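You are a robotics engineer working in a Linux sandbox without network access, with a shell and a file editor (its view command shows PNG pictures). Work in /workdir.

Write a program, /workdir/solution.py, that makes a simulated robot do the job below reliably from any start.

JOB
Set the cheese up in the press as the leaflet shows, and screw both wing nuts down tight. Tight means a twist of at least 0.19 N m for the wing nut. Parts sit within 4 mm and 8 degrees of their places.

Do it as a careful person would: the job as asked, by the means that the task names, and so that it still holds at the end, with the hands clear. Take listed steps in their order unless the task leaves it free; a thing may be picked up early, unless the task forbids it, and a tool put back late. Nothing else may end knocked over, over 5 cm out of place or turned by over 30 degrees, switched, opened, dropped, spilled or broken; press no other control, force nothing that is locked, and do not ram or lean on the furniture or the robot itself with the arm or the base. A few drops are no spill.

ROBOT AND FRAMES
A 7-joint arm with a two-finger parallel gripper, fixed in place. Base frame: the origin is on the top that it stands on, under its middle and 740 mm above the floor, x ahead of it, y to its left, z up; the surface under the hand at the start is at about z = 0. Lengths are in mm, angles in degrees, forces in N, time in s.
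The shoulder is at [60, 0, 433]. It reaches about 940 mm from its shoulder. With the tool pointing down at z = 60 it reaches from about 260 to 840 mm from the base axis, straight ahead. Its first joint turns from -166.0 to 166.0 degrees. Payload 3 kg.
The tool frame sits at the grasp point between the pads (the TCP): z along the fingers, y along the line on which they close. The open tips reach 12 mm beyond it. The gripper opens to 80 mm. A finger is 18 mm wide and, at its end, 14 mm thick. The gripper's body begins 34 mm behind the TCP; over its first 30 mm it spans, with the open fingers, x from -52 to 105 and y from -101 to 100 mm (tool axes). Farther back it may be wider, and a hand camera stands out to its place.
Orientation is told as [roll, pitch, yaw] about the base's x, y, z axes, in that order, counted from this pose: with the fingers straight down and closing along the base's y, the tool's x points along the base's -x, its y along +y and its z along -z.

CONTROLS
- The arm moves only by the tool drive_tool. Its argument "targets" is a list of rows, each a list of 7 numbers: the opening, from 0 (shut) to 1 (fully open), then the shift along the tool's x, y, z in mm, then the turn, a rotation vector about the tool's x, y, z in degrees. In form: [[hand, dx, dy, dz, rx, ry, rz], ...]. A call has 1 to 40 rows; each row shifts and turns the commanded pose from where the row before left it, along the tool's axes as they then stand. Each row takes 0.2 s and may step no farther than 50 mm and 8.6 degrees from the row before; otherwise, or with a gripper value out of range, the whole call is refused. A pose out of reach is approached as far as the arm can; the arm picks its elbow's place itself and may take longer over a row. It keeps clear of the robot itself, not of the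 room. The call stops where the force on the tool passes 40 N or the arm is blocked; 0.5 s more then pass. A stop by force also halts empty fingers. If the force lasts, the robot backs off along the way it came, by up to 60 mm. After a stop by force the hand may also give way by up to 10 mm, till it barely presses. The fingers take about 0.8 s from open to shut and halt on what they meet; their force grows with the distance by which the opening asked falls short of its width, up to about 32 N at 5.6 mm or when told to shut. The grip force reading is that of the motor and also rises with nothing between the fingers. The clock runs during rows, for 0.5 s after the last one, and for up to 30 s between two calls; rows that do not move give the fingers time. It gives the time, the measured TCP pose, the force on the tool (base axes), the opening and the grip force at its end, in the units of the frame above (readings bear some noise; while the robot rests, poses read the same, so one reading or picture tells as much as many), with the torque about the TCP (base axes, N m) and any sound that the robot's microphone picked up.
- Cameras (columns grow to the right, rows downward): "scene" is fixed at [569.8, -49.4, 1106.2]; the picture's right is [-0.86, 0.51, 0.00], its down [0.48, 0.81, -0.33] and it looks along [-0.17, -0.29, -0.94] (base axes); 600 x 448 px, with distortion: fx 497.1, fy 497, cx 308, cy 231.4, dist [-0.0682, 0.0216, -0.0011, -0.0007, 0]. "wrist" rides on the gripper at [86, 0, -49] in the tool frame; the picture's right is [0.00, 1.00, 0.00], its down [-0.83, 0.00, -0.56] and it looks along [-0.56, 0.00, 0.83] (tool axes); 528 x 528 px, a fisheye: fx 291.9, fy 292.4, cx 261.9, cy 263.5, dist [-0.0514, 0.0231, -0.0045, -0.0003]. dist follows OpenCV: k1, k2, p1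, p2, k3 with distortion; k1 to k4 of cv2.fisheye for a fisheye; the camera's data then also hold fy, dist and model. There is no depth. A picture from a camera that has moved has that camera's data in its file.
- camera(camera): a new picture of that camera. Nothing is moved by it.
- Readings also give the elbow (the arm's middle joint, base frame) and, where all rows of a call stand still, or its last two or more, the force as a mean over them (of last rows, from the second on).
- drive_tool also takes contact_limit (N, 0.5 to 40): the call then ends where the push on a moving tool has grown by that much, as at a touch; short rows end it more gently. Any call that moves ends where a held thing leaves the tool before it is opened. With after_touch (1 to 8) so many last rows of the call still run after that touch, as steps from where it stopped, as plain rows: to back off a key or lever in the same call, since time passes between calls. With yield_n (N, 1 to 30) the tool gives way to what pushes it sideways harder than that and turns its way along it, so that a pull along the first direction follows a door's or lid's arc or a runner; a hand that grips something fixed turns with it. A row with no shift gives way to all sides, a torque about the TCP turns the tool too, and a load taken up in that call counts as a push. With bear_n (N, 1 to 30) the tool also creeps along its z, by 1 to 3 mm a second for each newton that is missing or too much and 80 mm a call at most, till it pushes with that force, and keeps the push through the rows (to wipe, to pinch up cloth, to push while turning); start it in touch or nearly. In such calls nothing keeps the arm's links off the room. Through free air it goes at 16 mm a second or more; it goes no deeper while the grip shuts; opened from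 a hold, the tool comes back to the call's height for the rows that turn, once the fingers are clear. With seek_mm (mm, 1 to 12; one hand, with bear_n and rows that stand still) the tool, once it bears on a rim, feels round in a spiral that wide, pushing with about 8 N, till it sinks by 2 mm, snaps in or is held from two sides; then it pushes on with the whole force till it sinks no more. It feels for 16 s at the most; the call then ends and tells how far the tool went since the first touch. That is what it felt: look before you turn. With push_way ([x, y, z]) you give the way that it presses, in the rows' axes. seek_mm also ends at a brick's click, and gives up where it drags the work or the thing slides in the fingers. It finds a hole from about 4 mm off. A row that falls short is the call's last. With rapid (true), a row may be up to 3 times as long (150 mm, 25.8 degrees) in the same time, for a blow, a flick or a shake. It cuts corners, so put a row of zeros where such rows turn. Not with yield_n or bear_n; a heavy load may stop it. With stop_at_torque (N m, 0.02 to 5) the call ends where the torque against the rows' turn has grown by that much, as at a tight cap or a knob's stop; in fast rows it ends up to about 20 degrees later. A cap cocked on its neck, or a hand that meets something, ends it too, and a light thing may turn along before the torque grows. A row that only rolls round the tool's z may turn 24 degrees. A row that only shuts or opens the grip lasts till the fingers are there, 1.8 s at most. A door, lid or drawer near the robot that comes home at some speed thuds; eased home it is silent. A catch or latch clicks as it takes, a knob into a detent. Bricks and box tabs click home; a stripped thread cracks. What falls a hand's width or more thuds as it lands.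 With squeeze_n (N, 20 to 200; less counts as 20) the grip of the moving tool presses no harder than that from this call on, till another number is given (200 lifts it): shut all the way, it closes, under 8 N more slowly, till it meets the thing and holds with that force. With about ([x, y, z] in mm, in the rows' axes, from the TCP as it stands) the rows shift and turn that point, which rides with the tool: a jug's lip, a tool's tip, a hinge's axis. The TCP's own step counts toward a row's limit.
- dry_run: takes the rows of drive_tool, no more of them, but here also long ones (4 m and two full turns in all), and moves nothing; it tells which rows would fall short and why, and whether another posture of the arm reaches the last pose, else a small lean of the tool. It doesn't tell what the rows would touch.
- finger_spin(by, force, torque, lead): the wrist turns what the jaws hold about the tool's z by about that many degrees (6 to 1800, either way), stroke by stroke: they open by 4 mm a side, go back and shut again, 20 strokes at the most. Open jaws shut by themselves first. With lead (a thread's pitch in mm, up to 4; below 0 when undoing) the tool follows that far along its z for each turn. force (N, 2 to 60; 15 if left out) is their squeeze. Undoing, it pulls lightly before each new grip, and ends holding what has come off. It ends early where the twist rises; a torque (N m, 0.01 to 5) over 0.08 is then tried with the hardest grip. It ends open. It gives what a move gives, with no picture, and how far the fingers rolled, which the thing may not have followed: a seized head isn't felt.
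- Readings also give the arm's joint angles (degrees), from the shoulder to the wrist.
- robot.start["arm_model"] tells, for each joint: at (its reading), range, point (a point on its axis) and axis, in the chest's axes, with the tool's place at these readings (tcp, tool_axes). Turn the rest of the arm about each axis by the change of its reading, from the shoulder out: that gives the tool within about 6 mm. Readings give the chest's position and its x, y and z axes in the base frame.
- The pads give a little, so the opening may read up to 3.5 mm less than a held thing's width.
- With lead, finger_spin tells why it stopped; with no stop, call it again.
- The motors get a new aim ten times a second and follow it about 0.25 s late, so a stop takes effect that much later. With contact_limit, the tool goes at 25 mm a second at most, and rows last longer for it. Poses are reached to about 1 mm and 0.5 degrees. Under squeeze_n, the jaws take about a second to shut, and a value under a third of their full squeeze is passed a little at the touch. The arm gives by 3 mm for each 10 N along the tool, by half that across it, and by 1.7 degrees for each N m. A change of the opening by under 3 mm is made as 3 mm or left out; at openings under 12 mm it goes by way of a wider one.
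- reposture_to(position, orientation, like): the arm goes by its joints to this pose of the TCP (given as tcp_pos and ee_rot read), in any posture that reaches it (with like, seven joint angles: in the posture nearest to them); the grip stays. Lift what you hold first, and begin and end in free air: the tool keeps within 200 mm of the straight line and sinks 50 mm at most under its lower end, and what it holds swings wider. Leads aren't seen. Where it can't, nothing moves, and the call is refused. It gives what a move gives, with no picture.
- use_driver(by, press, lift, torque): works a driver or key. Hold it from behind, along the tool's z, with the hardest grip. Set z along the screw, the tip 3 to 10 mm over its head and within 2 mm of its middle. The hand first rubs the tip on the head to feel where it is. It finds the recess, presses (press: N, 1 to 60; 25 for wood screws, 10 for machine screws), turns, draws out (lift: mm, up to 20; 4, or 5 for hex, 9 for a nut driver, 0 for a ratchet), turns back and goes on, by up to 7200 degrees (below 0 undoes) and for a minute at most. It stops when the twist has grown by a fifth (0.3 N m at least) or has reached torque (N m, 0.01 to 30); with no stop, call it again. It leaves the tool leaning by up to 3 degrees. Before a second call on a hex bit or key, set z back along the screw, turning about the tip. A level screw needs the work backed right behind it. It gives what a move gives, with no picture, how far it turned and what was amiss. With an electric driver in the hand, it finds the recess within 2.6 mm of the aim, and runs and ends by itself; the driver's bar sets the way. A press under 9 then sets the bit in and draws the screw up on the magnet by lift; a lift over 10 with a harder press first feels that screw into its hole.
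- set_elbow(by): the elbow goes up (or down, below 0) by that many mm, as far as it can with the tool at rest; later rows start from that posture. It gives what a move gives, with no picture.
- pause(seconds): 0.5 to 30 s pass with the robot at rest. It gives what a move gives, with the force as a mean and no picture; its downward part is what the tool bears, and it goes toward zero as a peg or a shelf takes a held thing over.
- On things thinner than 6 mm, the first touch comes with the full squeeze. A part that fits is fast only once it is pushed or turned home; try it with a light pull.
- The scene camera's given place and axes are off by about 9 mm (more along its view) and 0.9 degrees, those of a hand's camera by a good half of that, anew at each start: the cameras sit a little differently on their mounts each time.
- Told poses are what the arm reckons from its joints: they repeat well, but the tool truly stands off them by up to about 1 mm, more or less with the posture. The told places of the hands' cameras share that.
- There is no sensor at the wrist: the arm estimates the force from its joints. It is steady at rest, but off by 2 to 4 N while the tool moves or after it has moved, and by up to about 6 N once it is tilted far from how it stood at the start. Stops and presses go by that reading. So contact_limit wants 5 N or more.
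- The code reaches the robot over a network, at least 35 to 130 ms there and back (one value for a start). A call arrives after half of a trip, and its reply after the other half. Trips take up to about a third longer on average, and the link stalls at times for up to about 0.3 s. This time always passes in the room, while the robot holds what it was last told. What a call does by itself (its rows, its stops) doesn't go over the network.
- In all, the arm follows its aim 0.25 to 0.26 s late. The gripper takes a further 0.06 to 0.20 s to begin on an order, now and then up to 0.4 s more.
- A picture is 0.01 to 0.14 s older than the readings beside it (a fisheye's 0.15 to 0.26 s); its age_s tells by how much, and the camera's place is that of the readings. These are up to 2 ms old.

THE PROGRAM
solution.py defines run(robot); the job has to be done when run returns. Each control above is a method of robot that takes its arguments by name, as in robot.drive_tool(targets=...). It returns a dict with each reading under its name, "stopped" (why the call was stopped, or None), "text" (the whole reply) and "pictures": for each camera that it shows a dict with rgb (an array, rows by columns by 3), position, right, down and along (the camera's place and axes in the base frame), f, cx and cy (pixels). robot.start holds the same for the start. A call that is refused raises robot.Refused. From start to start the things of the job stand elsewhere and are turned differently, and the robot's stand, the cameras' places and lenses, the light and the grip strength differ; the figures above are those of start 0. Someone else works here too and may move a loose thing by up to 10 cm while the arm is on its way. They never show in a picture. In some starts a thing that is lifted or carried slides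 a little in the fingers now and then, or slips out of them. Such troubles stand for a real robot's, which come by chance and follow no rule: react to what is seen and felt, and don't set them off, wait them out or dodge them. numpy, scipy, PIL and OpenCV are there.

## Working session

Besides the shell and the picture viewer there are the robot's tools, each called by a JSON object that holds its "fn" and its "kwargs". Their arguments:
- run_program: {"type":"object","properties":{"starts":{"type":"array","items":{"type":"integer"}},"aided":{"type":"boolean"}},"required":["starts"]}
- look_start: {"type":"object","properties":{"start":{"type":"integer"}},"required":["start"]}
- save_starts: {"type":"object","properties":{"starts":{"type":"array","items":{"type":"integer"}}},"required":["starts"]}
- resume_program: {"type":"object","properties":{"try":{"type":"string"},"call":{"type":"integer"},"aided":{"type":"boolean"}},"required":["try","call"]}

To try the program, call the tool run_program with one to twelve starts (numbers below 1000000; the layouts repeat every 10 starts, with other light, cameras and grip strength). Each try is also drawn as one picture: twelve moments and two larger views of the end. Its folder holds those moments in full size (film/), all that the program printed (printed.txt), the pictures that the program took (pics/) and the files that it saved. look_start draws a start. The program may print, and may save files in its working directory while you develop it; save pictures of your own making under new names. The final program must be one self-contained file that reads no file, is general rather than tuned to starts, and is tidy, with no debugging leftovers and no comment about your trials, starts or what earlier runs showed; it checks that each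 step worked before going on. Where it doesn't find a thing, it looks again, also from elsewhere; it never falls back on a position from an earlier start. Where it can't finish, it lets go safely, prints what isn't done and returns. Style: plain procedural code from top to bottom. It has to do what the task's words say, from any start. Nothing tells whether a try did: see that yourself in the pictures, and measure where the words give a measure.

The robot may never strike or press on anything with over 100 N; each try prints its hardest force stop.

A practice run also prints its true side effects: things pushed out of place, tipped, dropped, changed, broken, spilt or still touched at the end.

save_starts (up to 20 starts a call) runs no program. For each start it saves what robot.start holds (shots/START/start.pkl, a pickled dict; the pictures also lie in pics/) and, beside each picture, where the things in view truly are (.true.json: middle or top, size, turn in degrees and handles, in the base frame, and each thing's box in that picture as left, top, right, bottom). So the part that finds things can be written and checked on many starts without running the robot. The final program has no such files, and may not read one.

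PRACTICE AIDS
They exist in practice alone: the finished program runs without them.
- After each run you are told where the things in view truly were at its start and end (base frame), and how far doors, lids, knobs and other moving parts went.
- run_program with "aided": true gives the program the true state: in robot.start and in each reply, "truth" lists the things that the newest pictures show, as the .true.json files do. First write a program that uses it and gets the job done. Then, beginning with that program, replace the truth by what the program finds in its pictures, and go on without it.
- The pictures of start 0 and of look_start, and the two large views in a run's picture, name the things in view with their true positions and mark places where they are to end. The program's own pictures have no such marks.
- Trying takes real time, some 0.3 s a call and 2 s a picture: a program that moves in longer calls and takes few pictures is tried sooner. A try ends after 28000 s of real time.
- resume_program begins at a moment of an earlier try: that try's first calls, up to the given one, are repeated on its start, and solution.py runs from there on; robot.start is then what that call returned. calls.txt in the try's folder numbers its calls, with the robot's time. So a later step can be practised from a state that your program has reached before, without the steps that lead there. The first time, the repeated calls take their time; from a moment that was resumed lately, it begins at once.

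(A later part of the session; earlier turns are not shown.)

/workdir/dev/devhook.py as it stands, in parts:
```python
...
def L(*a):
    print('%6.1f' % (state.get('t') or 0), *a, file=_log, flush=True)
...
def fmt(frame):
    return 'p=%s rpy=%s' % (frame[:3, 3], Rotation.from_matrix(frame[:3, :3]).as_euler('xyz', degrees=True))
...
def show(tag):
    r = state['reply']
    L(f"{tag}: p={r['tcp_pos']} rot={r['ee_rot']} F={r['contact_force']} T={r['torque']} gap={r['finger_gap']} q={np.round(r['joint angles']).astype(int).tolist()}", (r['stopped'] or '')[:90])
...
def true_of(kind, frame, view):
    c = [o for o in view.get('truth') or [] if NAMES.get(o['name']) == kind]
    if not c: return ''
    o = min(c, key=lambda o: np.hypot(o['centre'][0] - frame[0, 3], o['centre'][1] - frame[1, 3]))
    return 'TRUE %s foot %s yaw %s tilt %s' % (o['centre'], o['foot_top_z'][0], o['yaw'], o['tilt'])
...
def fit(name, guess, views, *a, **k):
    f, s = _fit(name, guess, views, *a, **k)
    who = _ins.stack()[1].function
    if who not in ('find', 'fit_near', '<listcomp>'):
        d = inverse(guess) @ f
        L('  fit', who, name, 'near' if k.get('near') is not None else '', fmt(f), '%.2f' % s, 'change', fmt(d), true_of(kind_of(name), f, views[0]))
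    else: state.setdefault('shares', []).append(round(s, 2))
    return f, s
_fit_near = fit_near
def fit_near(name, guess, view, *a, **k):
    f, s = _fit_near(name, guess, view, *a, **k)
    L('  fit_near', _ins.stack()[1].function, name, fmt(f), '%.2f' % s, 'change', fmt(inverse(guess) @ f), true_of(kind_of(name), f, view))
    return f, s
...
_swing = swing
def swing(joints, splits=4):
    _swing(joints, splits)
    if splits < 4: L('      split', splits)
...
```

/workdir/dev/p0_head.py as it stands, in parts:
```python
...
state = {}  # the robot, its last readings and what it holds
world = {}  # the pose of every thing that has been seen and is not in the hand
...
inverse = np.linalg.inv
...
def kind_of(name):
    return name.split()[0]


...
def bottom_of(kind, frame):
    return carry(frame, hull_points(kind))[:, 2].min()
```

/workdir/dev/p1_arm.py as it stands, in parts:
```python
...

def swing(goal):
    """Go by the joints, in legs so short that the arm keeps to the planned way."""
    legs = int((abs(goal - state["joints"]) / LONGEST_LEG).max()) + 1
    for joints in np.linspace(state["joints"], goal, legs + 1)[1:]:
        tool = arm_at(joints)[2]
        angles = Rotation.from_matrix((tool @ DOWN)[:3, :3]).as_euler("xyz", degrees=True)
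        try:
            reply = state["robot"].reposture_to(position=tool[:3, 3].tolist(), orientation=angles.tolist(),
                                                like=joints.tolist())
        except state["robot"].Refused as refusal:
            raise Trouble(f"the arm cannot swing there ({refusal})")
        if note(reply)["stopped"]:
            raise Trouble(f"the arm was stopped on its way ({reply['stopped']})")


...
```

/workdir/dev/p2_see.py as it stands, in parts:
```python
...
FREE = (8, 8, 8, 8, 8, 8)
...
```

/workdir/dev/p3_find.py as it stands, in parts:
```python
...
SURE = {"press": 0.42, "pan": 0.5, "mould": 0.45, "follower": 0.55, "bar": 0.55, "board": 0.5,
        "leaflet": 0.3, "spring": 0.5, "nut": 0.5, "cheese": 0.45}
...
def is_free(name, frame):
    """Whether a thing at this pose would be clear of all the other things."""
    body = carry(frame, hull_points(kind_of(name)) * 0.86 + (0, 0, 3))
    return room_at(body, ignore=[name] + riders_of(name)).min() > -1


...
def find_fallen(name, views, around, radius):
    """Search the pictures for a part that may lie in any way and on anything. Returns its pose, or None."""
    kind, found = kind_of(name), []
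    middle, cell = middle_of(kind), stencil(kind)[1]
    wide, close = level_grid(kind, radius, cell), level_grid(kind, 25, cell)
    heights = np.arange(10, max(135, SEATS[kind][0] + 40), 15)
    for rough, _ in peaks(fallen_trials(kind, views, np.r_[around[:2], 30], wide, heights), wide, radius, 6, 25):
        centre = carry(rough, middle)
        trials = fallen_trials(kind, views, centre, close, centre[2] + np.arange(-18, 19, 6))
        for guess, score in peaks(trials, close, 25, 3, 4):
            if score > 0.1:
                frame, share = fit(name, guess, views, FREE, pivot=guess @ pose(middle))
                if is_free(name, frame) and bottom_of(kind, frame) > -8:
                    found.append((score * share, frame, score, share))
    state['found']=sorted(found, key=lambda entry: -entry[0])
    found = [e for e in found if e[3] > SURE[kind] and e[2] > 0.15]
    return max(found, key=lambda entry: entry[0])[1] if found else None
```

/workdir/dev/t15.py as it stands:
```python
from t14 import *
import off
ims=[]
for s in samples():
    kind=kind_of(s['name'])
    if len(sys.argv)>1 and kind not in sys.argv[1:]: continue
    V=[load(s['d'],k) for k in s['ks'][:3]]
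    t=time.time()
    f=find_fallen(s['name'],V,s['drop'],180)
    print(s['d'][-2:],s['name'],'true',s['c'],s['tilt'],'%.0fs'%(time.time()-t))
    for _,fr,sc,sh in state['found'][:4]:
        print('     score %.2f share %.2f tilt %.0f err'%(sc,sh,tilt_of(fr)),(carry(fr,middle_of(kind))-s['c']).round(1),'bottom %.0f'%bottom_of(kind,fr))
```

```bash
cd /workdir/dev; cat p4_track.py p5_parts.py
```

```text
# ---------------------------------------------------------------- keeping track

def settle(name, frame):
    """Note an upright thing's new pose; what stands on it has gone along."""
    if name in world:
        frame = spun(kind_of(name), frame, heading(world[name][:3, 0]) - heading(frame[:3, 0]))
        for rider in riders_of(name):
            world[rider] = frame @ inverse(world[name]) @ world[rider]
    world[name] = frame


def recognise(name, views, around, radius):
    frame = find(name, views, around, radius)
    if frame is not None:
        settle(name, frame)
    return frame is not None


def forget(name):
    if name in world:
        state["lost"][name] = world.pop(name)[:3, 3]


def ground_at(place):
    """The height of what a thing at this place would stand on."""
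    for name, top in (("board", BOARD_TOP), ("press", DECK)):
        if name in world and distance_to(name, carry(inverse(world[name]), np.r_[place[:2], 5])) < 0:
            return top
    return 0.0


def on_table(place, margin):
    """Whether a place lies among the things on the table, or at most margin outside them."""
    return cv2.pointPolygonTest(state["table"], tuple(place[:2]), True) > -margin


def look_round(place):
    """Pictures of a place from three sides, each from the lowest spot above it that has room for the arm."""
    distance, bearing = from_shoulder(place)
    views = []
    for turn in (0, 85, 170):
        goals = (posture_for(hand_pose(polar(np.clip(distance, 315, 680), bearing, z), bearing + turn))
                 for z in (210, 250, 290, 330, 380))
        travel(next((q for q in goals if q is not None and swing_clearance(q, q) > 20), None))
        views.append(look())
    return views


def circle_press():
    """Four pictures from above the press that together show the whole work place."""
    middle = pose(world["press"][:3, 3], from_shoulder(world["press"][:3, 3])[1])
    views = []
    for yaw, place in ((0, (20, 40, 320)), (-85, (40, 0, 300)), (90, (-40, 20, 290)), (170, (-70, -20, 290))):
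        travel(posture_for(middle @ hand_pose(place, yaw)))
        views.append(look())
    return views


def rise_to(height):
    move(raised(state["tool"], max(0, height - state["tool"][2, 3])))


def find_press():
    """Find the press, and by it the wrist camera's true place. Returns the pictures taken round it."""
    hints = [find("press", [view_of(state["robot"].start, camera)], polar(400, 0, 0), 700)
             for camera in ("wrist", "scene")]
    rise_to(320)
    places = [hint[:3, 3] for hint in hints if hint is not None] + [polar(450, way, 0) for way in (-20, 30, -60)]
    for place in places:
        distance, bearing = from_shoulder(place)
        travel(posture_for(hand_pose(polar(np.clip(distance, 400, 550), bearing, 340), bearing)))
        frame = find("press", [look()], place, 400)
        if frame is not None:
            world["press"] = spun("press", frame, wrap(from_shoulder(frame[:3, 3])[1] - heading(frame[:3, 0])))
            views = circle_press()
            world["press"], share = fit("press", world["press"], views, reaches=(12, 8, 5, 3, 2, 1.5), calibrate=True)
            if share > 0.6:
                return views
            del world["press"]
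            state["mount"] = np.eye(4)
    raise Trouble("the press was not found")


def search_board():
    """Look for the peg board and for the springs and nuts on it."""
    press = world["press"][:3, 3]
    bearing = from_shoulder(press)[1]
    places = [world["board"][:3, 3]] if "board" in world else []
    for place in places + [polar(300, bearing + aside, 0) for aside in (40, -40)]:
        views = look_round(place)
        if recognise("board", views, place, 250):
            for name in ("spring 1", "spring 2", "nut 1", "nut 2"):
                recognise(name, views, raised(world["board"], BOARD_TOP)[:3, 3], 90)
            return


def survey():
    """Find the press, the parts and the things to keep clear of."""
    views = find_press()
    for name in ("mould", "follower", "pan", "bar", "board", "leaflet"):
        recognise(name, views, world["press"][:3, 3], 600)
    if "leaflet" not in world:
        recognise("leaflet", [look("scene")], world["press"][:3, 3], 600)
    if "bar" in world:
        for name in ("cheese 1", "cheese 2"):
            recognise(name, views, world["bar"][:3, 3], 400)
    search_board()
    state["table"] = cv2.convexHull(np.float32([frame[:2, 3] for frame in world.values()]))


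def search_for(name):
    """Look for a part where it was last seen, and then all over the table."""
    kind = kind_of(name)
    last = state["lost"].get(name, world.get("board" if kind in ("spring", "nut") else "press", world["press"])[:3, 3])
    bearing = from_shoulder(world["press"][:3, 3])[1]
    places = [polar(distance, bearing + np.degrees(aside / distance), 0)
              for distance in (280, 500, 720) for aside in (-250, 0, 250)]
    for place in [last] + sorted(places, key=lambda other: np.linalg.norm(other - last)):
        views = look_round(place)
        if "board" in world and np.linalg.norm(place - world["board"][:3, 3]) < 200:
            recognise("board", views, world["board"][:3, 3], 140)
        frame = find_fallen(name, views, place, 180)
        if frame is not None:
            foot = frame[:3, 3]
            level = ground_at(foot) if foot[2] < ground_at(foot) + 5 else foot[2]
            world[name] = pose((*foot[:2], level), heading(frame[:3, 0])) if tilt_of(frame) < UPRIGHT else frame
            return
    raise Trouble(f"the {kind} was not found")


def is_still_there(name):
    """Look at a part from close by and note its pose. A part that has been moved is forgotten."""
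    views, was = [look()], world[name]
    if tilt_of(was) > UPRIGHT or not recognise(name, views, was[:3, 3], 140):
        world[name], share = fit_near(name, was, views, (3, 3, 0, 0, 0, 2), pose(was[:3, 3]))
        if share < 0.75 * SURE[kind_of(name)]:
            forget(name)
            return False
    if distance_between(world[name], was) > 7 or np.linalg.norm(turn_between(world[name], was)) > 10:
        forget(name)
    return name in world


def check_press(view):
    """The press's pose as this picture shows it. If in doubt, look again from above."""
    was = world["press"]
    frame, share = fit("press", was, [view], (3, 3, 0, 0, 0, 1))
    if share > 0.45 and np.linalg.norm((frame - was) * (100, 0, 0, 1)) < 4:
        return frame
    rise_to(320)
    if not recognise("press", [look()], was[:3, 3], 200):
        raise Trouble("the press is not seen")
    if np.linalg.norm((world["press"] - was) * (100, 0, 0, 1)) > 3:
        raise Trouble("the press has been moved")
    settle("press", was)
    return was


# ---------------------------------------------------------------- picking up

# How high above its foot a part is gripped, and how wide it is there.
GRIPS = {"pan": (16, 3.6), "mould": (76, 4.6), "follower": (48, 37.2), "bar": (19, 41.8),
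         "spring": (26, 23.5), "nut": (16, 20.4)}
RIMS = {"pan": 67.2, "mould": 51.0}
WING_SPAN = 51.0
FINGER_ROOM = 23.0


def lies_flat(kind, frame):
    return kind in ("spring", "nut") and tilt_of(frame) > 55


def grasps(kind, frame):
    """The hand poses that suit a part, and its width there.

    They are in line with its axis; on a part that lies flat they lean toward its top, to stand it up.
    """
    height, width = GRIPS[kind]
    if lies_flat(kind, frame):
        centre = carry(frame, (0, 0, 19))
        centre[2] = max(centre[2], bottom_of(kind, frame) + 17)
        hands = [hand_pose(centre, heading(frame[:3, 2]) + turn, lean) for turn in (0, 180) for lean in (27, -45)]
        if kind == "nut":
            return [hand for hand in hands if hand[:3, 2] @ frame[:3, 2] < 0.1], WING_SPAN
        return hands, width
    if kind in RIMS:
        hands = [hand_pose((0, 0, height) + RIMS[kind] * unit(yaw + side), yaw)
                 for yaw in range(0, 360, 15) for side in (-90, 90)]
    elif kind in ROUND:
        hands = [hand_pose((0, 0, height), yaw) for yaw in range(0, 360, 15)]
    else:
        hands = [hand_pose((0, 0, height) - (38 if kind == "bar" else 0) * unit(yaw), yaw) for yaw in (0, 180)]
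    return [frame @ hand for hand in hands], width


def awkward_grasps(kind, frame):
    """Lists of hand poses, the better first, each with a width, that only serve to set a part aside."""
    hands, width = grasps(kind, frame)
    yield hands, width
    if kind == "bar":
        yield [hand @ pose((back, 0, 0)) for hand in hands for back in (-108, 32, 67)], width
    elif kind in ("spring", "nut"):
        centre = carry(frame, middle_of(kind))
        centre[2] = max(centre[2], bottom_of(kind, frame) + 17)
        widths = {yaw: np.ptp(carry(frame, hull_points(kind)) @ unit(yaw + 90)) for yaw in range(0, 180, 15)}
        for leans, yaw in itertools.product(((0,), (-25, 25), (-45, 45), (-55, 55)), sorted(widths, key=widths.get)):
            yield [hand_pose(centre, yaw + turn, lean) for turn in (0, 180) for lean in leans], widths[yaw] - 8
    else:
        for lean, short in ((15, 0), (23, 0), (31, 0), (35, 4), (42, 6), (50, 6)):
            yield [hand @ pose(pitch=side * lean) @ pose((0, 0, -short)) for hand in hands for side in (-1, 1)], width


def roomiest(hands, opening, ignore, top=90, may_fold=False):
    """The hand pose that leaves most room on its way in, with the joint angles at the top of that way."""
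    options = []
    for hand, folded in itertools.product(hands, (False, True)):
        if folded and not (may_fold and from_shoulder(hand[:3, 3])[0] < 380):
            continue
        joints, cost = posture_for(hand, folded), 0.0
        for back in (0, top / 2, top):
            joints = None if joints is None else joints_for(hand @ pose((0, 0, -back)), joints)
            room = np.zeros(1) if joints is None else room_for(joints, opening, ignore)
            if room.min() < 2:
                break
            cost += np.exp(-room / 8).sum() + 0.3 * np.exp(-abs(state["arm"]["range"].T - joints) / 8).sum()
        else:
            options.append((cost + abs(joints - state["joints"]).max() / 400, hand, joints))
    return min(options, key=lambda option: option[0])[1:] if options else None


def easy_grasp(name, frame, spare=0.0):
    """A grasp that suits a part and lifts it freely without folding the arm: pose, joints and width, or None."""
    kind = kind_of(name)
    hands, width = grasps(kind, frame)
    under_stand = distance_to("stand", carry(raised(frame, 70), hull_points(kind))).min() < 15 + spare
    choice = None if under_stand else roomiest(hands, width + FINGER_ROOM + spare, [name])
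    return choice and (*choice, width)


def awkward_grasp(name, frame):
    for hands, width in awkward_grasps(kind_of(name), frame):
        choice = roomiest(hands, width + FINGER_ROOM, [name], may_fold=True)
        if choice:
            return (*choice, width)
    raise Trouble(f"the {kind_of(name)} cannot be reached")


def sits_in_hand(view):
    """Measure how the part lies in the hand; False if it is not seen there as it should be."""
    name, offset = state["grip"]
    guess = view["tool"] @ offset
    spread = (3, 2, 4, 4, 5, 0) if name in RIMS else (4, 1, 4, 0, 6, 1)
    frame, share = fit_near(name, guess, [view], spread, view["tool"])
    if kind_of(name) == "nut" and np.linalg.norm(turn_between(guess, frame)) < 7:
        frame, share = fit_near(name, guess, [view], (4, 1, 4, 0, 0, 1), view["tool"])
    if share < 0.4:
        return False
    state["grip"] = (name, inverse(view["tool"]) @ frame)
    return True


def grip(name):
    """Grip a part after a last look from close by. False if it can only be set aside in that grip."""
    kind = kind_of(name)
    for _ in range(5):
        if name not in world:
            search_for(name)
        was = world[name]
        easy = easy_grasp(name, was)
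        hand, joints, width = easy or awkward_grasp(name, was)
        travel(joints)
        if is_still_there(name):
            break
    else:
        raise Trouble(f"the {kind} does not stay where it is seen")
    hand = world[name] @ inverse(was) @ hand
    set_opening(width + FINGER_ROOM)
    move(hand @ pose((0, 0, -50)))
    if feel_to(hand, 5) and distance_between(state["tool"], hand) > 5:
        raise Trouble(f"the fingers met something above the {kind}")
    set_opening(0)
    offset = inverse(state["tool"]) @ world.pop(name)
    if kind == "spring" and offset[2, 2] > 0:
        offset = offset @ pose(2 * middle_of(kind), roll=180)
    good = bool(easy) and tilt_of(was) < UPRIGHT
    state.update(grip=(name, spun(kind, offset, heading(offset[1]) - 90)), width=width if good else max(state["gap"], 4))
    if not holds() or (good and not sits_in_hand(look())):
        release()
        raise Trouble(f"the fingers did not close well on the {kind}")
    return good


def release():
    name, offset = state["grip"]
    world[name], state["grip"] = state["tool"] @ offset, None
    set_opening(state["gap"] + 16)


def upright(frame):
    """A pose at the origin, tipped upright by the shortest way."""
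    frame = nudge(np.r_[0, 0, 0, tilt_of(frame) * unit(heading(frame[:3, 2]) - 90)]) @ frame
    return shifted(frame, -frame[:3, 3])


def landing_hand():
    """The hand's pose with its load on the table at the origin.

    The load is as nearly upright as the hand's bulk allows; if it would fall over then, the hand is upright.
    """
    name, offset = state["grip"]
    plumb = upright(state["tool"] @ DOWN) @ DOWN
    for hand in poses_between(upright(state["tool"] @ offset) @ inverse(offset), plumb, 3):
        load = hand @ offset
        hand = shifted(hand, (*-load[:2, 3], -bottom_of(kind_of(name), load)))
        if tilt_of(load) < 46 and (carry(hand, HAND_BALLS[:, :3])[:, 2] - HAND_BALLS[:, 3]).min() > 3:
            break
    return hand


def way_aside():
    """Hand poses that take the held part, low and straight, to the nearest free spot where it is easy to grip."""
    name, offset = state["grip"]
    kind, here, landing = kind_of(name), state["tool"] @ offset, landing_hand()
    body = np.vstack([hull_points(kind) * scale for scale in (1, 0.6, 0.2)])
    steps = range(-330, 331, 30)
    for x, y, turn in sorted(itertools.product(steps, steps, (0, 35, -35, 90, -90)),
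                             key=lambda option: np.hypot(*option[:2]) + 3 * abs(option[2])):
        spot = here[:3, 3] * (1, 1, 0) + (x, y, 0)
        distance, bearing = from_shoulder(spot)
        hand = pose(spot, turn) @ landing
        there = hand @ offset if lies_flat(kind, hand @ offset) else pose(spot, heading((hand @ offset)[:3, 0]))
        if not (290 < distance < 790 and on_table(spot, 10) and room_at(carry(there, body)).min() > 13):
            continue
        ways = ([raised(state["tool"], lift), raised(hand, bottom_of(kind, here) + lift), raised(hand, 10)]
                for lift in (18, 60, 100, 140))
        way = next(filter(way_is_clear, ways), None)
        if way and all(easy_grasp(name, shifted(there, out * unit(bearing)), spare=8) for out in (-10, 10)):
            return way
    raise Trouble(f"there is no free spot for the {kind}")


def set_down(depth):
    """Lower what is held until it stands, let go and draw the hand up."""
    name = state["grip"][0]
    feel_to(raised(state["tool"], -depth), 3)
    release()
    foot = world[name][:3, 3]
    if tilt_of(world[name]) < 46:
        world[name] = pose((*foot[:2], ground_at(foot)), heading(world[name][:3, 0]))
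    else:
        forget(name)
    move(raised(state["tool"], 90), 15)


def set_aside():
    """Stand the held part on the table, to grip it anew."""
    up, over, down = way_aside()
    move(up, 6)
    move(over, 15)
    set_down(distance_between(over, down) + 20)


def pick_up(name):
    """Grip a part well and lift it clear of what is round it."""
    for _ in range(4):
        if grip(name):
            foot = held_height()
            top = max(110 if name == "bar" else 85, SEATS[kind_of(name)][1] + 12 if foot > 20 else 0)
            move(raised(state["tool"], 15), 5)
            return move(raised(state["tool"], max(0, top - foot - 15)), 20)
        set_aside()
    raise Trouble(f"the {kind_of(name)} cannot be gripped well")


# ---------------------------------------------------------------- putting in place

# From where, in tool axes and counted from the way in, the camera sees the rod's tip beside the part.
ASIDE = {"bar": (-45, 0, -16), "spring": (-65, 0, -10), "nut": (-65, 0, -12)}


def rod_of(name):
    """The tip, in the press's frame, of the rod that a part is aimed at."""
    return np.array([ROD_X if name.endswith("1") else -ROD_X, 0, ROD_TOP])


def place_of(name, press, z=0.0, turn=0.0):
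    """A part's pose at height z over its place in the press, turned against the press by turn."""
    return press @ pose(rod_of(name) * (kind_of(name) in ("spring", "nut"), 0, 0) + (0, 0, z), turn)


def hand_for(place, z):
    return raised(place, z) @ inverse(state["grip"][1])


def held_height():
    return (state["tool"] @ state["grip"][1])[2, 3]


def aim(name):
    """Bring the held part exactly above its way in. Returns the pose on the table right under it."""
    kind, press = kind_of(name), world["press"]
    seat, entry = SEATS[kind]
    if kind == "nut":
        turns = [from_shoulder(place_of(name, press)[:3, 3])[1] + 165 - heading(press[:3, 0])]
    else:
        turns = [0] if kind == "bar" else range(0, 360, 15)
    hands = [hand_for(place_of(name, press, turn=turn), seat) for turn in turns]
    choice = roomiest(hands, GRIPS[kind][1] + 16, [], entry - seat + 30)
    if not choice:
        raise Trouble(f"the hand has no room to put the {kind} in")
    turn = next(turn for turn, hand in zip(turns, hands) if hand is choice[0])
    spot = raised(choice[0], entry - seat) @ pose(ASIDE.get(kind, (0, 0, -12)))
    travel(joints_for(raised(spot, 15), choice[1]))
    move(spot)
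    view = look()
    if not sits_in_hand(view) or (kind == "nut" and tilt_of(state["tool"] @ state["grip"][1]) > 4):
        raise Trouble(f"the {kind} has turned in the fingers")
    check_press(view)
    if kind in ASIDE:
        frame, share = fit("press", press, [view], (2, 2, 0, 0, 0, 0), near=rod_of(name))
        press = frame if share > 0.5 else press
    place = place_of(name, press, turn=turn)
    if kind in ("mould", "follower"):
        place[:2, 3] = (place[:2, 3] + world["pan" if kind == "mould" else "mould"][:2, 3]) / 2
    move(hand_for(place, entry + 8))
    move_exactly(hand_for(place, entry))
    return place


def lead_in(name, place):
    """Lower the aimed part to its seat and let it go."""
    kind = kind_of(name)
    seat = SEATS[kind][0]
    if kind in ("bar", "spring") and feel_to(hand_for(place, ROD_TOP - 8), 1.0):
        raise Trouble(f"the {kind} missed its rod")
    feel_to(hand_for(place, seat + 0.5 if kind == "spring" else seat - 4), 3.0)
    if held_height() > seat + {"bar": 30, "spring": 30}.get(kind, 5):
        raise Trouble(f"the {kind} stopped short of its place")
    release()
    move(raised(state["tool"], 110 if kind == "bar" else 100), 20)


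def accept(name, frame, press):
    """Whether a part that is seen at frame sits in its place. If so, that is noted."""
    kind = kind_of(name)
    place = place_of(name, press, SEATS[kind][0])
    off = frame[:3, 3] - place[:3, 3]
    if np.linalg.norm(off[:2]) > (3.5 if kind in RIMS else 6) or abs(off[2]) > 11 or tilt_of(frame) > UPRIGHT:
        return False
    level = frame[2, 3] if kind == "nut" else place[2, 3]
    world[name] = world["press"] @ inverse(press) @ pose((*frame[:2, 3], level), heading(frame[:3, 0]))
    return True


def check_seat(name):
    """Look whether a part that has been let go sits in its place."""
    kind = kind_of(name)
    view = look()
    press = check_press(view)
    guess = pose(place_of(name, press, SEATS[kind][0])[:3, 3], heading(world[name][:3, 0]))
    frame, share = fit_near(name, guess, [view], (3, 3, 5, 0, 0, 0) if kind == "spring" else (5, 5, 3, 2, 2, 1))
    if share < SURE[kind] or not accept(name, frame, press):
        raise Trouble(f"the {kind} is not seen in its place")


def back_off():
    """After a mishap: open the fingers if they have lost their hold, and draw the hand up."""
    note(state["robot"].pause(seconds=0.5))
    if state["grip"] and not holds():
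        release()
    rise = SEATS[kind_of(state["grip"][0])][1] + 12 - held_height() if state["grip"] else 60
    if state["grip"] and ground_at(state["tool"][:3, 3]) < DECK:
        rise = 0
    drive(rows_to(raised(state["tool"], np.clip(rise, 0, 90)), 10), contact_limit=20)


def put_in(name):
    """Fetch a part and put it in its place; after a mishap, look for it and try again."""
    for attempt in range(7):
        try:
            if attempt:
                back_off()
                if state["grip"]:
                    set_aside()
                else:
                    forget(name)
                    search_for(name)
                    if accept(name, world[name], world["press"]):
                        return
            pick_up(name)
            place = aim(name)
            if kind_of(name) == "nut":
                return start_thread(name, place)
            lead_in(name, place)
            return check_seat(name)
        except Trouble as trouble:
            print(f"Mishap: {trouble}.")
    raise Trouble(f"the {kind_of(name)} could not be put in its place")
```

```bash
cd /workdir/dev; cat p6_nuts.py p7_run.py devhook.py; cat drop1.py; cat empty.py
```

```text
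# ---------------------------------------------------------------- the wing nuts

PITCH = 1.5
NUT_GRIP = GRIPS["nut"][0]
WINGS_CLEAR = 64.0
FIRST_TURN = 240.0


def winding(place):
    """How far the hand is turned back from pointing away from the shoulder."""
    return wrap(heading(state["tool"][:3, 1]) - 90 - from_shoulder(place)[1] - 60) + 60


def roll(angle, rate, pitch=0.0, **options):
    """Turn the hand about its own axis, clockwise from above. Returns why it stopped, or None."""
    count = int(abs(angle) / rate) + 1
    return drive([[0, 0, pitch * angle / 360 / count, 0, 0, angle / count]] * count, **options)


def start_thread(name, place):
    """Set the aimed nut on its rod, turn it into the thread and try it with a light pull."""
    if not feel_to(hand_for(place, ROD_TOP - 8), 0.7):
        raise Trouble("the nut did not meet its rod")
    roll(FIRST_TURN, 15, bear_n=5)
    if not drive([[0, 0, -0.7, 0, 0, 0]] * 8, contact_limit=7):
        raise Trouble("the nut did not take the thread")
    release()
    world[name] = place @ pose((0, 0, ROD_TOP - 3), -FIRST_TURN)
    set_opening(WINGS_CLEAR)
    move(raised(state["tool"], 40))


def sight_nut(name):
    """Look at a nut on its rod, note how its wings stand and return the height of its foot."""
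    set_opening(WINGS_CLEAR)
    rise_to(ROD_TOP + 60)
    place = world[name][:3, 3]
    travel(posture_for(hand_pose(place + (0, 0, 75), from_shoulder(place)[1] + 30) @ pose((-35, 0, 0))))
    view = look()
    check_press(view)
    fits = [fit(name, world[name] @ pose(yaw=turn), [view], (2, 2, 3, 0, 0, 10), (8, 5, 3, 2, 1.5))
            for turn in range(0, 180, 20)]
    frame, share = max(fits, key=lambda found: found[1])
    if share < 0.4:
        raise Trouble("a nut is not seen on its rod")
    if np.linalg.norm(frame[:2, 3] - place[:2]) > 2.5:
        place = frame[:3, 3]
    world[name] = pose(place, heading(frame[:3, 0]))
    return frame[2, 3]


def take_hold(name):
    """Wind the open hand back as far as the wings allow, and shut it on the nut's hub."""
    place = world[name][:3, 3]
    bearing = from_shoulder(place)[1]
    back = (heading(world[name][:3, 0]) - bearing) % 180
    hand = hand_pose(place + (0, 0, NUT_GRIP), bearing + back)
    set_opening(WINGS_CLEAR)
    roll(winding(place) - back, 24)
    if state["tool"][2, 3] > hand[2, 3] + 10:
        move(raised(hand, 30))
        if feel_to(hand, 5):
            raise Trouble("the fingers met something above a nut")
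    move(hand)
    set_opening(0)
    if state["gap"] < 12:
        raise Trouble("the fingers did not close on a nut")


def stroke(name, rate, torque):
    """Turn the gripped nut on to the end of the hand's range. True if the twist stopped it."""
    place, first = world[name][:3, 3], state["tool"][:3, 3]
    before = winding(place)
    stopped = roll(before + 45, rate, PITCH, stop_at_torque=torque)
    turned = before - winding(place)
    state["turned"][name] += turned
    world[name] = raised(world[name], -PITCH * turned / 360) @ pose(yaw=-turned)
    if turned > 150:
        world[name][:2, 3] += 0.5 * ((first + state["tool"][:3, 3]) / 2 - place)[:2]
    return bool(stopped)


def is_tight():
    """Ease off and turn on again, twice: a tight nut stops the hand each time within a few degrees."""
    for _ in range(2):
        roll(-3, 1.5)
        if not roll(14, 1.0, stop_at_torque=0.42):
            return False
    return True


def run_down(name):
    """Run a nut down quickly, meet its seat slowly and tighten it."""
    take_hold(name)
    for _ in range(30):
        quick = state["turned"][name] + winding(world[name][:3, 3]) + 45 < 1850
        if stroke(name, *((15, 0.55) if quick else (2.5, 0.5))):
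            before = winding(world[name][:3, 3])
            if is_tight():
                return
            world[name] = world[name] @ pose(yaw=winding(world[name][:3, 3]) - before)
        if winding(world[name][:3, 3]) < -40:
            take_hold(name)
    raise Trouble("a nut does not come tight")


def screw_down(name):
    """Tighten a nut and see that it has come all the way down; after a mishap, try again."""
    for _ in range(4):
        try:
            sight_nut(name)
            run_down(name)
            if sight_nut(name) < SEATS["nut"][0] + 4.5:
                return
            raise Trouble("a nut binds above its seat")
        except Trouble as trouble:
            print(f"Mishap: {trouble}.")
    raise Trouble("a nut could not be screwed down")


# ---------------------------------------------------------------- the job

STEPS = [(put_in, "pan", "the whey pan between the pins"),
         (put_in, "mould", "the mould in the pan"),
         (put_in, "follower", "the follower on the curd"),
         (put_in, "bar", "the bar over the rods"),
         (put_in, "spring 1", "the first spring on its rod"),
         (put_in, "spring 2", "the second spring on its rod"),
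         (put_in, "nut 1", "the first wing nut on its rod"),
         (put_in, "nut 2", "the second wing nut on its rod"),
         (screw_down, "nut 2", "one wing nut tight"),
         (screw_down, "nut 1", "the other wing nut tight")]


def let_go():
    """Stand what is held on the table, or else on what lies under it, and take the open hand up."""
    if state["grip"]:
        with contextlib.suppress(Trouble):
            set_aside()
    if state["grip"]:
        with contextlib.suppress(Trouble):
            set_down(held_height() + 5)
    state["grip"] = None
    set_opening(max(state["opening"], state["gap"] + 16))
    drive(rows_to(raised(state["tool"], 60), 15), contact_limit=15)


def run(robot):
    begin(robot)
    state["turned"] = {"nut 1": FIRST_TURN, "nut 2": FIRST_TURN}
    left = list(STEPS)
    try:
        survey()
        for step, name, _ in STEPS:
            step(name)
            left.pop(0)
        rise_to(ROD_TOP + 130)
        print("The cheese is set up in the press and both wing nuts are tight.")
    except (Trouble, robot.Refused) as trouble:
        print(f"Stopped: {trouble}. Not done: {'; '.join(words for _, _, words in left) or 'hand clear'}.")
        with contextlib.suppress(Trouble, robot.Refused):
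            let_go()


import pickle as _pk, time as _time, os as _os, inspect as _ins, functools as _ft
np.set_printoptions(precision=1, suppress=True, linewidth=200)
_log = open('log.txt', 'w')
def L(*a):
    print('%6.1f' % (state.get('t') or 0), *a, file=_log, flush=True)
_print = print
def print(*a, **k):
    _print(*a, **k)
    if 'file' not in k: L('PRINT', *a)
def fmt(frame):
    return 'p=%s rpy=%s' % (frame[:3, 3], Rotation.from_matrix(frame[:3, :3]).as_euler('xyz', degrees=True))
NV = [0]; LIMIT = [950]
_look = look
def look(camera="wrist", tag=""):
    v = _look(camera)
    v['truth'] = state.get('pic_truth')
    e = {k: x for k, x in v.items() if k != 'image'}
    e.update(tag=tag or _ins.stack()[1].function, world=dict(world), grip=state['grip'], mount=state['mount'], t=state.get('t'), joints=state['joints'], call=state.get('calls'),
             state={k: v for k, v in state.items() if k not in ('robot', 'reply', 'pic_truth')})
    v['k'] = NV[0]; NV[0] += 1
    _pk.dump(e, open('view%03d.pkl' % v['k'], 'wb'))
    L('look', v['k'], e['tag'], fmt(v['tool'] @ DOWN), 'gap', v['gap'])
    return v
_view_of = view_of
def view_of(reply, camera):
    state['pic_truth'] = reply.get('truth')
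    return _view_of(reply, camera)
_note = note
def note(reply):
    state['t'] = reply['t']; state['reply'] = reply
    if reply['t'] > LIMIT[0]: raise SystemExit('time limit')
    for l in reply['text'].split('\n'):
        if 'sound' in l or 'heard' in l or 'microphone' in l: L('   SOUND', l)
    return _note(reply)
def show(tag):
    r = state['reply']
    L(f"{tag}: p={r['tcp_pos']} rot={r['ee_rot']} F={r['contact_force']} T={r['torque']} gap={r['finger_gap']} q={np.round(r['joint angles']).astype(int).tolist()}", (r['stopped'] or '')[:90])
NAMES={'press base':'press','whey pan':'pan','cheese mould':'mould','wooden follower':'follower','press bar':'bar','press spring':'spring','wing nut':'nut','peg board':'board','leaflet':'leaflet','small farm cheese':'cheese'}
def true_of(kind, frame, view):
    c = [o for o in view.get('truth') or [] if NAMES.get(o['name']) == kind]
    if not c: return ''
    o = min(c, key=lambda o: np.hypot(o['centre'][0] - frame[0, 3], o['centre'][1] - frame[1, 3]))
    return 'TRUE %s foot %s yaw %s tilt %s' % (o['centre'], o['foot_top_z'][0], o['yaw'], o['tilt'])
_fit = fit
def fit(name, guess, views, *a, **k):
    f, s = _fit(name, guess, views, *a, **k)
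    who = _ins.stack()[1].function
    if who not in ('find', 'fit_near', '<listcomp>'):
        d = inverse(guess) @ f
        L('  fit', who, name, 'near' if k.get('near') is not None else '', fmt(f), '%.2f' % s, 'change', fmt(d), true_of(kind_of(name), f, views[0]))
    else: state.setdefault('shares', []).append(round(s, 2))
    return f, s
_fit_near = fit_near
def fit_near(name, guess, view, *a, **k):
    f, s = _fit_near(name, guess, view, *a, **k)
    L('  fit_near', _ins.stack()[1].function, name, fmt(f), '%.2f' % s, 'change', fmt(inverse(guess) @ f), true_of(kind_of(name), f, view))
    return f, s
_find = find
def find(name, views, around, radius):
    state['shares'] = []
    f = _find(name, views, around, radius)
    L('  find', name, radius, 'NONE' if f is None else fmt(f), *state['shares'], '' if f is None else true_of(kind_of(name), f, views[0]))
    return f
_drive = drive
def drive(rows, **o):
    s = _drive(rows, **o)
    if s or o: show('   drive %s %d %s' % (_ins.stack()[1].function, len(rows), o))
    return s
_set_opening = set_opening
def set_opening(w):
    _set_opening(w); show('   opening %.0f' % w)
_travel = travel
def travel(goal):
    _travel(goal); show('   travelled')
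_swing = swing
def swing(joints, splits=4):
    _swing(joints, splits)
    if splits < 4: L('      split', splits)
def _traced(f):
    @_ft.wraps(f)
    def g(*a, **k):
        L('>', f.__name__, *[x for x in a if isinstance(x, (str, int, float))], state.get('turned') or '')
        return f(*a, **k)
    return g
for _n in 'put_in pick_up grip draw_out aim lead_in check_seat back_off start_thread screw_down sight_nut stroke is_tight search_for'.split():
    if _n in globals(): globals()[_n] = _traced(globals()[_n])
def from_view(robot, path):
    v = _pk.load(open(path, 'rb'))
    world.clear(); world.update(v['world']); state.clear(); state.update(v['state']); state['robot'] = robot
    if 'tcp_pos' in robot.start: note(robot.start)

def carry_goal(name):
    kind, press = kind_of(name), world["press"]
    seat, entry = SEATS[kind]
    turns = [from_shoulder(place_of(name, press)[:3, 3])[1] + 165 - heading(press[:3, 0])] if kind == "nut" else [0] if kind == "bar" else range(0, 360, 15)
    hands = [hand_for(place_of(name, press, turn=turn), seat) for turn in turns]
    choice = roomiest(hands, GRIPS[kind][1] + 16, [], entry - seat + 30)
    spot = raised(choice[0], entry - seat) @ pose(ASIDE.get(kind, (0, 0, -12)))
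    return joints_for(raised(spot, 15), choice[1])

def drop_on_way(name, rng, lo=0.05, hi=0.95):
    route = [state["joints"]] + route_to(carry_goal(name))
    L('route', [(arm_at(q)[2][:3, 3].round().tolist()) for q in route])
    lens = np.array([abs(b - a).max() + 30 for a, b in zip(route, route[1:])])
    s = rng.uniform(lo, hi) * lens.sum()
    for a, b, l in zip(route, route[1:], lens):
        if s > l: swing(b); s -= l; continue
        f = s / l
        q = a + (b - a) * f
        swing(q)
        way = arm_at(a + (b - a) * min(1, f + 0.3))[2][:3, 3] - state["tool"][:3, 3]
        way *= min(1, 70 / (np.linalg.norm(way) + 1e-9))
        step = (way / 2) @ state["tool"][:3, :3]
        state["opening"] = 80.0
        note(state["robot"].drive_tool(targets=[[1.0, *map(float, step), 0, 0, 0]] * 2))
        break
    foot = (state["tool"] @ state["grip"][1])[:3, 3]
    L('DROP', name, foot, 'tilt', round(tilt_of(state["tool"])))
    state["grip"] = None
    note(state["robot"].pause(seconds=3))
    return foot

def run(robot):
    begin(robot); state["turned"] = {}
    rng = np.random.default_rng(int(abs(robot.start["pictures"]["wrist"]["f"]) * 1000) % 100000)
    survey()
    for name in ("spring 1", "nut 1", "spring 2", "nut 2", "bar", "follower", "mould", "pan"):
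        try:
            pick_up(name)
            foot = drop_on_way(name, rng)
            drive(rows_to(raised(state["tool"], 40), 20), contact_limit=20)
            d, b = from_shoulder(foot)
            found = []
            for z, yaw, side in ((330, 0, 0), (290, 170, 0), (290, 80, 6)):
                travel(posture_for(hand_pose(polar(np.clip(d, 340, 650), b + side, z), b + yaw)))
                v = look(tag='fallen ' + name)
                found += [o for o in v['truth'] if NAMES.get(o['name']) == kind_of(name)]
            v = look('scene', tag='fallen ' + name)
            found += [o for o in v['truth'] if NAMES.get(o['name']) == kind_of(name)]
            seen = state.setdefault('seen', set())
            for o in found:
                key = (o['name'], *np.round(np.array(o['centre']) / 4))
                if key not in seen and not any(np.hypot(*(np.array(o['centre'][:2]) - f[:2, 3])) < 4 for n, f in world.items() if kind_of(n) == kind_of(name)):
                    seen.add(key); L('LANDED', name, o['centre'], 'tilt', o['tilt'], 'yaw', o['yaw'], o['foot_top_z'], 'moved', round(np.hypot(*(np.array(o['centre'][:2]) - foot[:2]))))
                    if kind_of(name) in ('bar', 'follower', 'mould', 'pan'): world[name] = pose([*o['centre'][:2], o['foot_top_z'][0]], o['yaw'])
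        except Trouble as t:
            print(name, t)
            if state["grip"]: release()
            drive(rows_to(raised(state["tool"], 60), 20), contact_limit=20)
```

```bash
cd /workdir/dev; python3 - <<'E'
s=open('p3_find.py').read()
s=s.replace('''                if is_free(name, frame) and bottom_of(kind, frame) > -8:
                    found.append((score * share, frame, score, share))
    state['found']=sorted(found, key=lambda entry: -entry[0])
    found = [e for e in found if e[3] > SURE[kind] and e[2] > 0.15]
''','''                if share > SURE[kind] and is_free(name, frame) and bottom_of(kind, frame) > -8:
                    found.append((score * share, frame))
''').replace('''            if score > 0.1:
                frame, share = fit(name, guess, views, FREE''','''            if score > 0.15:
                frame, share = fit(name, guess, views, FREE''')
open('p3_find.py','w').write(s)
s=open('devhook.py').read()
s=s.replace("LIMIT = [950]","LIMIT = [1600]")
s=s.replace('''def fit_near(name, guess, view, *a, **k):
    f, s = _fit_near(name, guess, view, *a, **k)
    L('  fit_near', _ins.stack()[1].function, name, fmt(f), '%.2f' % s, 'change', fmt(inverse(guess) @ f), true_of(kind_of(name), f, view))
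''','''def fit_near(name, guess, views, *a, **k):
    f, s = _fit_near(name, guess, views, *a, **k)
    L('  fit_near', _ins.stack()[1].function, name, fmt(f), '%.2f' % s, 'change', fmt(inverse(guess) @ f), true_of(kind_of(name), f, views[0]))
''')
s=s.replace("if who not in ('find', 'fit_near', '<listcomp>'):","if who not in ('find', 'fit_near', '<listcomp>', 'find_fallen'):")
s=s.replace('''_drive = drive
''','''_find_fallen = find_fallen
def find_fallen(name, views, around, radius):
    state['shares'] = []
    f = _find_fallen(name, views, around, radius)
    L('  find_fallen', name, radius, 'NONE' if f is None else fmt(f), *state['shares'], '' if f is None else true_of(kind_of(name), f, views[0]))
    return f
_sight_nut = sight_nut
def sight_nut(name):
    state['shares'] = []
    z = _sight_nut(name)
    L('  sight_nut', name, round(z, 1), fmt(world[name]), *state['shares'])
    return z
_drive = drive
''')
s=s.replace('''def swing(joints, splits=4):
    _swing(joints, splits)
    if splits < 4: L('      split', splits)
''','''def swing(goal):
    try: _swing(goal)
    except Trouble: show('   SWING FAILED to %s' % goal); raise
    if abs(goal - state['joints']).max() > 6: L('      swing off', goal, state['joints'])
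''')
s=s.replace("'put_in pick_up grip draw_out aim lead_in check_seat back_off start_thread screw_down sight_nut stroke is_tight search_for'","'put_in pick_up grip set_aside set_down aim lead_in check_seat back_off start_thread screw_down run_down stroke is_tight search_for search_board is_still_there let_go'")
open('devhook.py','w').write(s)
E
./mk.sh empty.py; ls /workdir; cat off.py; grep -n "state\['found'\]\|found" t14.py t15.py | head
```

```text
__pycache__
dev
pics
runs
shots
solution.py
start0
v
"""offline helpers"""
import pickle,json,glob,sys,time
import numpy as np
np.set_printoptions(precision=2,suppress=True,linewidth=200)
for f in sorted(glob.glob('/workdir/dev/p[0-9]_*.py')):
    exec(compile(open(f).read(),f,'exec'))
from mont import mont
NAMES={'press base':'press','whey pan':'pan','cheese mould':'mould','wooden follower':'follower','press bar':'bar','press spring':'spring','wing nut':'nut','peg board':'board','leaflet':'leaflet'}
def truth_world(things):
    W={}
    for o in things:
        n=NAMES.get(o['name'])
        if not n: continue
        if n in('spring','nut'):
            n=n+(' 2' if n+' 1' in W else ' 1')
        W[n]=pose([o['centre'][0],o['centre'][1],o['foot_top_z'][0]],o['yaw'])
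    return W
def layout(i):
    W={}
    for k in (i%10,i%10+10):
        for c in ('wrist','scene'):
            w=truth_world(json.load(open(f'/workdir/shots/{k}/pics/000_{c}.true.json'))['things'])
            if c=='scene' or True:
                for n in w:
                    if c=='scene' or n.split()[0] not in('spring','nut'): W[n]=w[n]
    return W
class Fake:
    def __init__(s,i): s.start=pickle.load(open(f'/workdir/shots/{i}/start.pkl','rb'))
def setup(i):
    begin(Fake(i)); world.update(layout(i))
def run_dir(n): return sorted(glob.glob('/workdir/runs/%03d_*'%n))[0] if isinstance(n,int) else n
def load(n,k,apply=True):
    v=pickle.load(open(run_dir(n)+'/view%03d.pkl'%k,'rb'))
    v['image']=cv2.GaussianBlur(v['rgb'].astype(np.float32),(0,0),0.6); v['k']=k
    if apply:
        world.clear(); world.update(v['world']); state.update(grip=v['grip'],mount=v['mount'],tool=v['tool'],gap=v['gap'],joints=v['joints'])
    return v
def nviews(n): return len(glob.glob(run_dir(n)+'/view*.pkl'))
def fmt(frame):
    return 'p=%s rpy=%s' % (frame[:3, 3], Rotation.from_matrix(frame[:3, :3]).as_euler('xyz', degrees=True))
def draw(v,items=None,sc=1.0,box=None,label=True):
    im=cv2.resize(v['rgb'],None,fx=sc,fy=sc,interpolation=cv2.INTER_CUBIC)
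    if items is None:
        items={n:f for n,f in world.items() if n not in('stand','leaflet')}
        if state.get('grip'): items[state['grip'][0]]=v['tool']@state['grip'][1]
    for n,f in items.items():
        e=visible_edges(n,f,v)
        for u in project(v,carry(f,e[:,:3])):
            cv2.circle(im,tuple(int(a) for a in ((u+.5)*sc-.5)*16),12,(0,255,0),-1,cv2.LINE_AA,4)
    if box: im=im[int(box[1]*sc):int(box[3]*sc),int(box[0]*sc):int(box[2]*sc)].copy()
    if label: cv2.putText(im,f"{v['k']} {v['tag']}",(5,im.shape[0]-8),0,0.6,(255,0,0),2)
    return im
def sheet(n,ks,cols=3,sc=1.0,box=None,overlay=True):
    ims=[]
    for k in ks:
        v=load(n,k); ims.append(draw(v,None if overlay else {},sc,box))
    mont(ims,cols,'/workdir/v/a.png')
if 'arm' not in state: begin(Fake(0))
def survey(i,run=18):
    d='/workdir/runs/%03d_start%d'%(run,i)
    V=[load(d,k) for k in range(nviews(d))]
    T={}
    for v in V:
        for n,f in truth_world(v['truth'] or []).items():
            if kind_of(n) not in('nut','spring') or v['tag']=='board': T[n]=f
    return V,T
t15.py:11:    for _,fr,sc,sh in state['found'][:4]:
```

{"fn": "run_program", "kwargs": {"starts": [40,41,42], "aided": true}}

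```text
start 40: the program ran to its end; ended at 847 s after 503 calls; force stops 1, the hardest at 40 N; side effects: none; picture: runs/022_start40/film.png
truly, at the start (base frame, mm): press base middle [350.0, -434.0, 110.0], turned 138.0 degrees; whey pan middle [513.0, -598.0, 10.0], turned 135.0 degrees; cheese mould middle [595.0, -418.0, 43.0], turned 157.0 degrees; wooden follower middle [724.0, -505.0, 30.0], turned 139.0 degrees; press bar middle [54.0, -272.0, 12.0], turned 149.0 degrees; press spring middle [266.0, -186.0, 28.0], turned 127.0 degrees; press spring middle [217.0, -123.0, 28.0], turned 127.0 degrees; wing nut middle [320.0, -151.0, 24.0], turned 127.0 degrees; wing nut middle [266.0, -79.0, 24.0], turned 127.0 degrees; peg board middle [265.0, -136.0, 10.0], turned 127.0 degrees
truly, at the end (base frame, mm): press base middle [350.0, -435.0, 110.0], turned 138.0 degrees; whey pan middle [352.0, -434.0, 42.0], turned 153.0 degrees; cheese mould middle [351.0, -434.0, 78.0], turned 161.0 degrees; wooden follower middle [352.0, -435.0, 118.0], turned 128.0 degrees; press bar middle [351.0, -435.0, 160.0], turned 138.0 degrees; press spring middle [277.0, -367.0, 190.0], turned 159.0 degrees; press spring middle [425.0, -502.0, 190.0], turned 114.0 degrees; wing nut middle [276.0, -367.0, 223.0], turned -75.0 degrees; wing nut middle [424.0, -502.0, 223.0], turned -69.0 degrees; leaflet middle [326.0, -760.0, 133.0], turned 129.0 degrees
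The cheese is set up in the press and both wing nuts are tight.

start 41: the program ran to its end; ended at 1094 s after 648 calls; force stops 0; side effects: none; picture: runs/022_start41/film.png
truly, at the start (base frame, mm): press base middle [353.0, -415.0, 110.0], turned 137.0 degrees; whey pan middle [513.0, -597.0, 10.0], turned 135.0 degrees; cheese mould middle [574.0, -359.0, 43.0], turned 140.0 degrees; wooden follower middle [700.0, -544.0, 30.0], turned 156.0 degrees; press bar middle [95.0, -241.0, 12.0], turned 144.0 degrees; press spring middle [304.0, -162.0, 28.0], turned 149.0 degrees; press spring middle [235.0, -121.0, 28.0], turned 149.0 degrees; wing nut middle [342.0, -109.0, 24.0], turned 149.0 degrees; wing nut middle [264.0, -63.0, 24.0], turned 149.0 degrees; peg board middle [285.0, -116.0, 10.0], turned 149.0 degrees; leaflet middle [338.0, -716.0, 133.0], turned 129.0 degrees
truly, at the end (base frame, mm): press base middle [353.0, -415.0, 110.0], turned 137.0 degrees; whey pan middle [355.0, -415.0, 42.0], turned 136.0 degrees; cheese mould middle [354.0, -416.0, 78.0], turned 143.0 degrees; wooden follower middle [354.0, -417.0, 118.0], turned 112.0 degrees; press bar middle [353.0, -414.0, 160.0], turned -43.0 degrees; press spring middle [279.0, -347.0, 190.0], turned 93.0 degrees; press spring middle [425.0, -484.0, 190.0], turned 96.0 degrees; wing nut middle [280.0, -346.0, 223.0], turned -72.0 degrees; wing nut middle [426.0, -483.0, 223.0], turned -69.0 degrees; leaflet middle [338.0, -716.0, 133.0], turned 129.0 degrees
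Mishap: the arm was stopped on its way (the held thing left the tool; the commanded pose is now the measured one).
Mishap: the arm was stopped on its way (the held thing left the tool; the commanded pose is now the measured one).
Mishap: the bar missed its rod.
Mishap: the spring slipped out of the fingers.
Mishap: the nut slipped out of the fingers.
The cheese is set up in the press and both wing nuts are tight.

start 42: the program ran to its end; ended at 854 s after 525 calls; force stops 0; side effects: none; picture: runs/022_start42/film.png
truly, at the start (base frame, mm): press base middle [547.0, -70.0, 110.0], turned 170.0 degrees; whey pan middle [787.0, -68.0, 10.0], turned 180.0 degrees; cheese mould middle [709.0, 156.0, 43.0], turned 174.0 degrees; wooden follower middle [905.0, 133.0, 30.0], turned -159.0 degrees; press bar middle [224.0, -162.0, 12.0], turned 169.0 degrees; press spring middle [330.0, 64.0, 28.0], turned -163.0 degrees; press spring middle [253.0, 41.0, 28.0], turned -163.0 degrees; wing nut middle [316.0, 128.0, 24.0], turned -163.0 degrees; wing nut middle [229.0, 102.0, 24.0], turned -163.0 degrees; small farm cheese middle [150.0, -360.0, 22.0], turned 180.0 degrees
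truly, at the end (base frame, mm): press base middle [547.0, -70.0, 110.0], turned 171.0 degrees; whey pan middle [548.0, -69.0, 42.0], turned -177.0 degrees; cheese mould middle [547.0, -69.0, 78.0], turned 179.0 degrees; wooden follower middle [547.0, -70.0, 118.0], turned -138.0 degrees; press bar middle [547.0, -70.0, 160.0], turned -10.0 degrees; press spring middle [646.0, -86.0, 190.0], turned 172.0 degrees; press spring middle [448.0, -53.0, 190.0], turned -142.0 degrees; wing nut middle [645.0, -86.0, 223.0], turned -23.0 degrees; wing nut middle [448.0, -53.0, 223.0], turned -23.0 degrees; leaflet middle [930.0, -281.0, 133.0], turned 171.0 degrees
The cheese is set up in the press and both wing nuts are tight.
```

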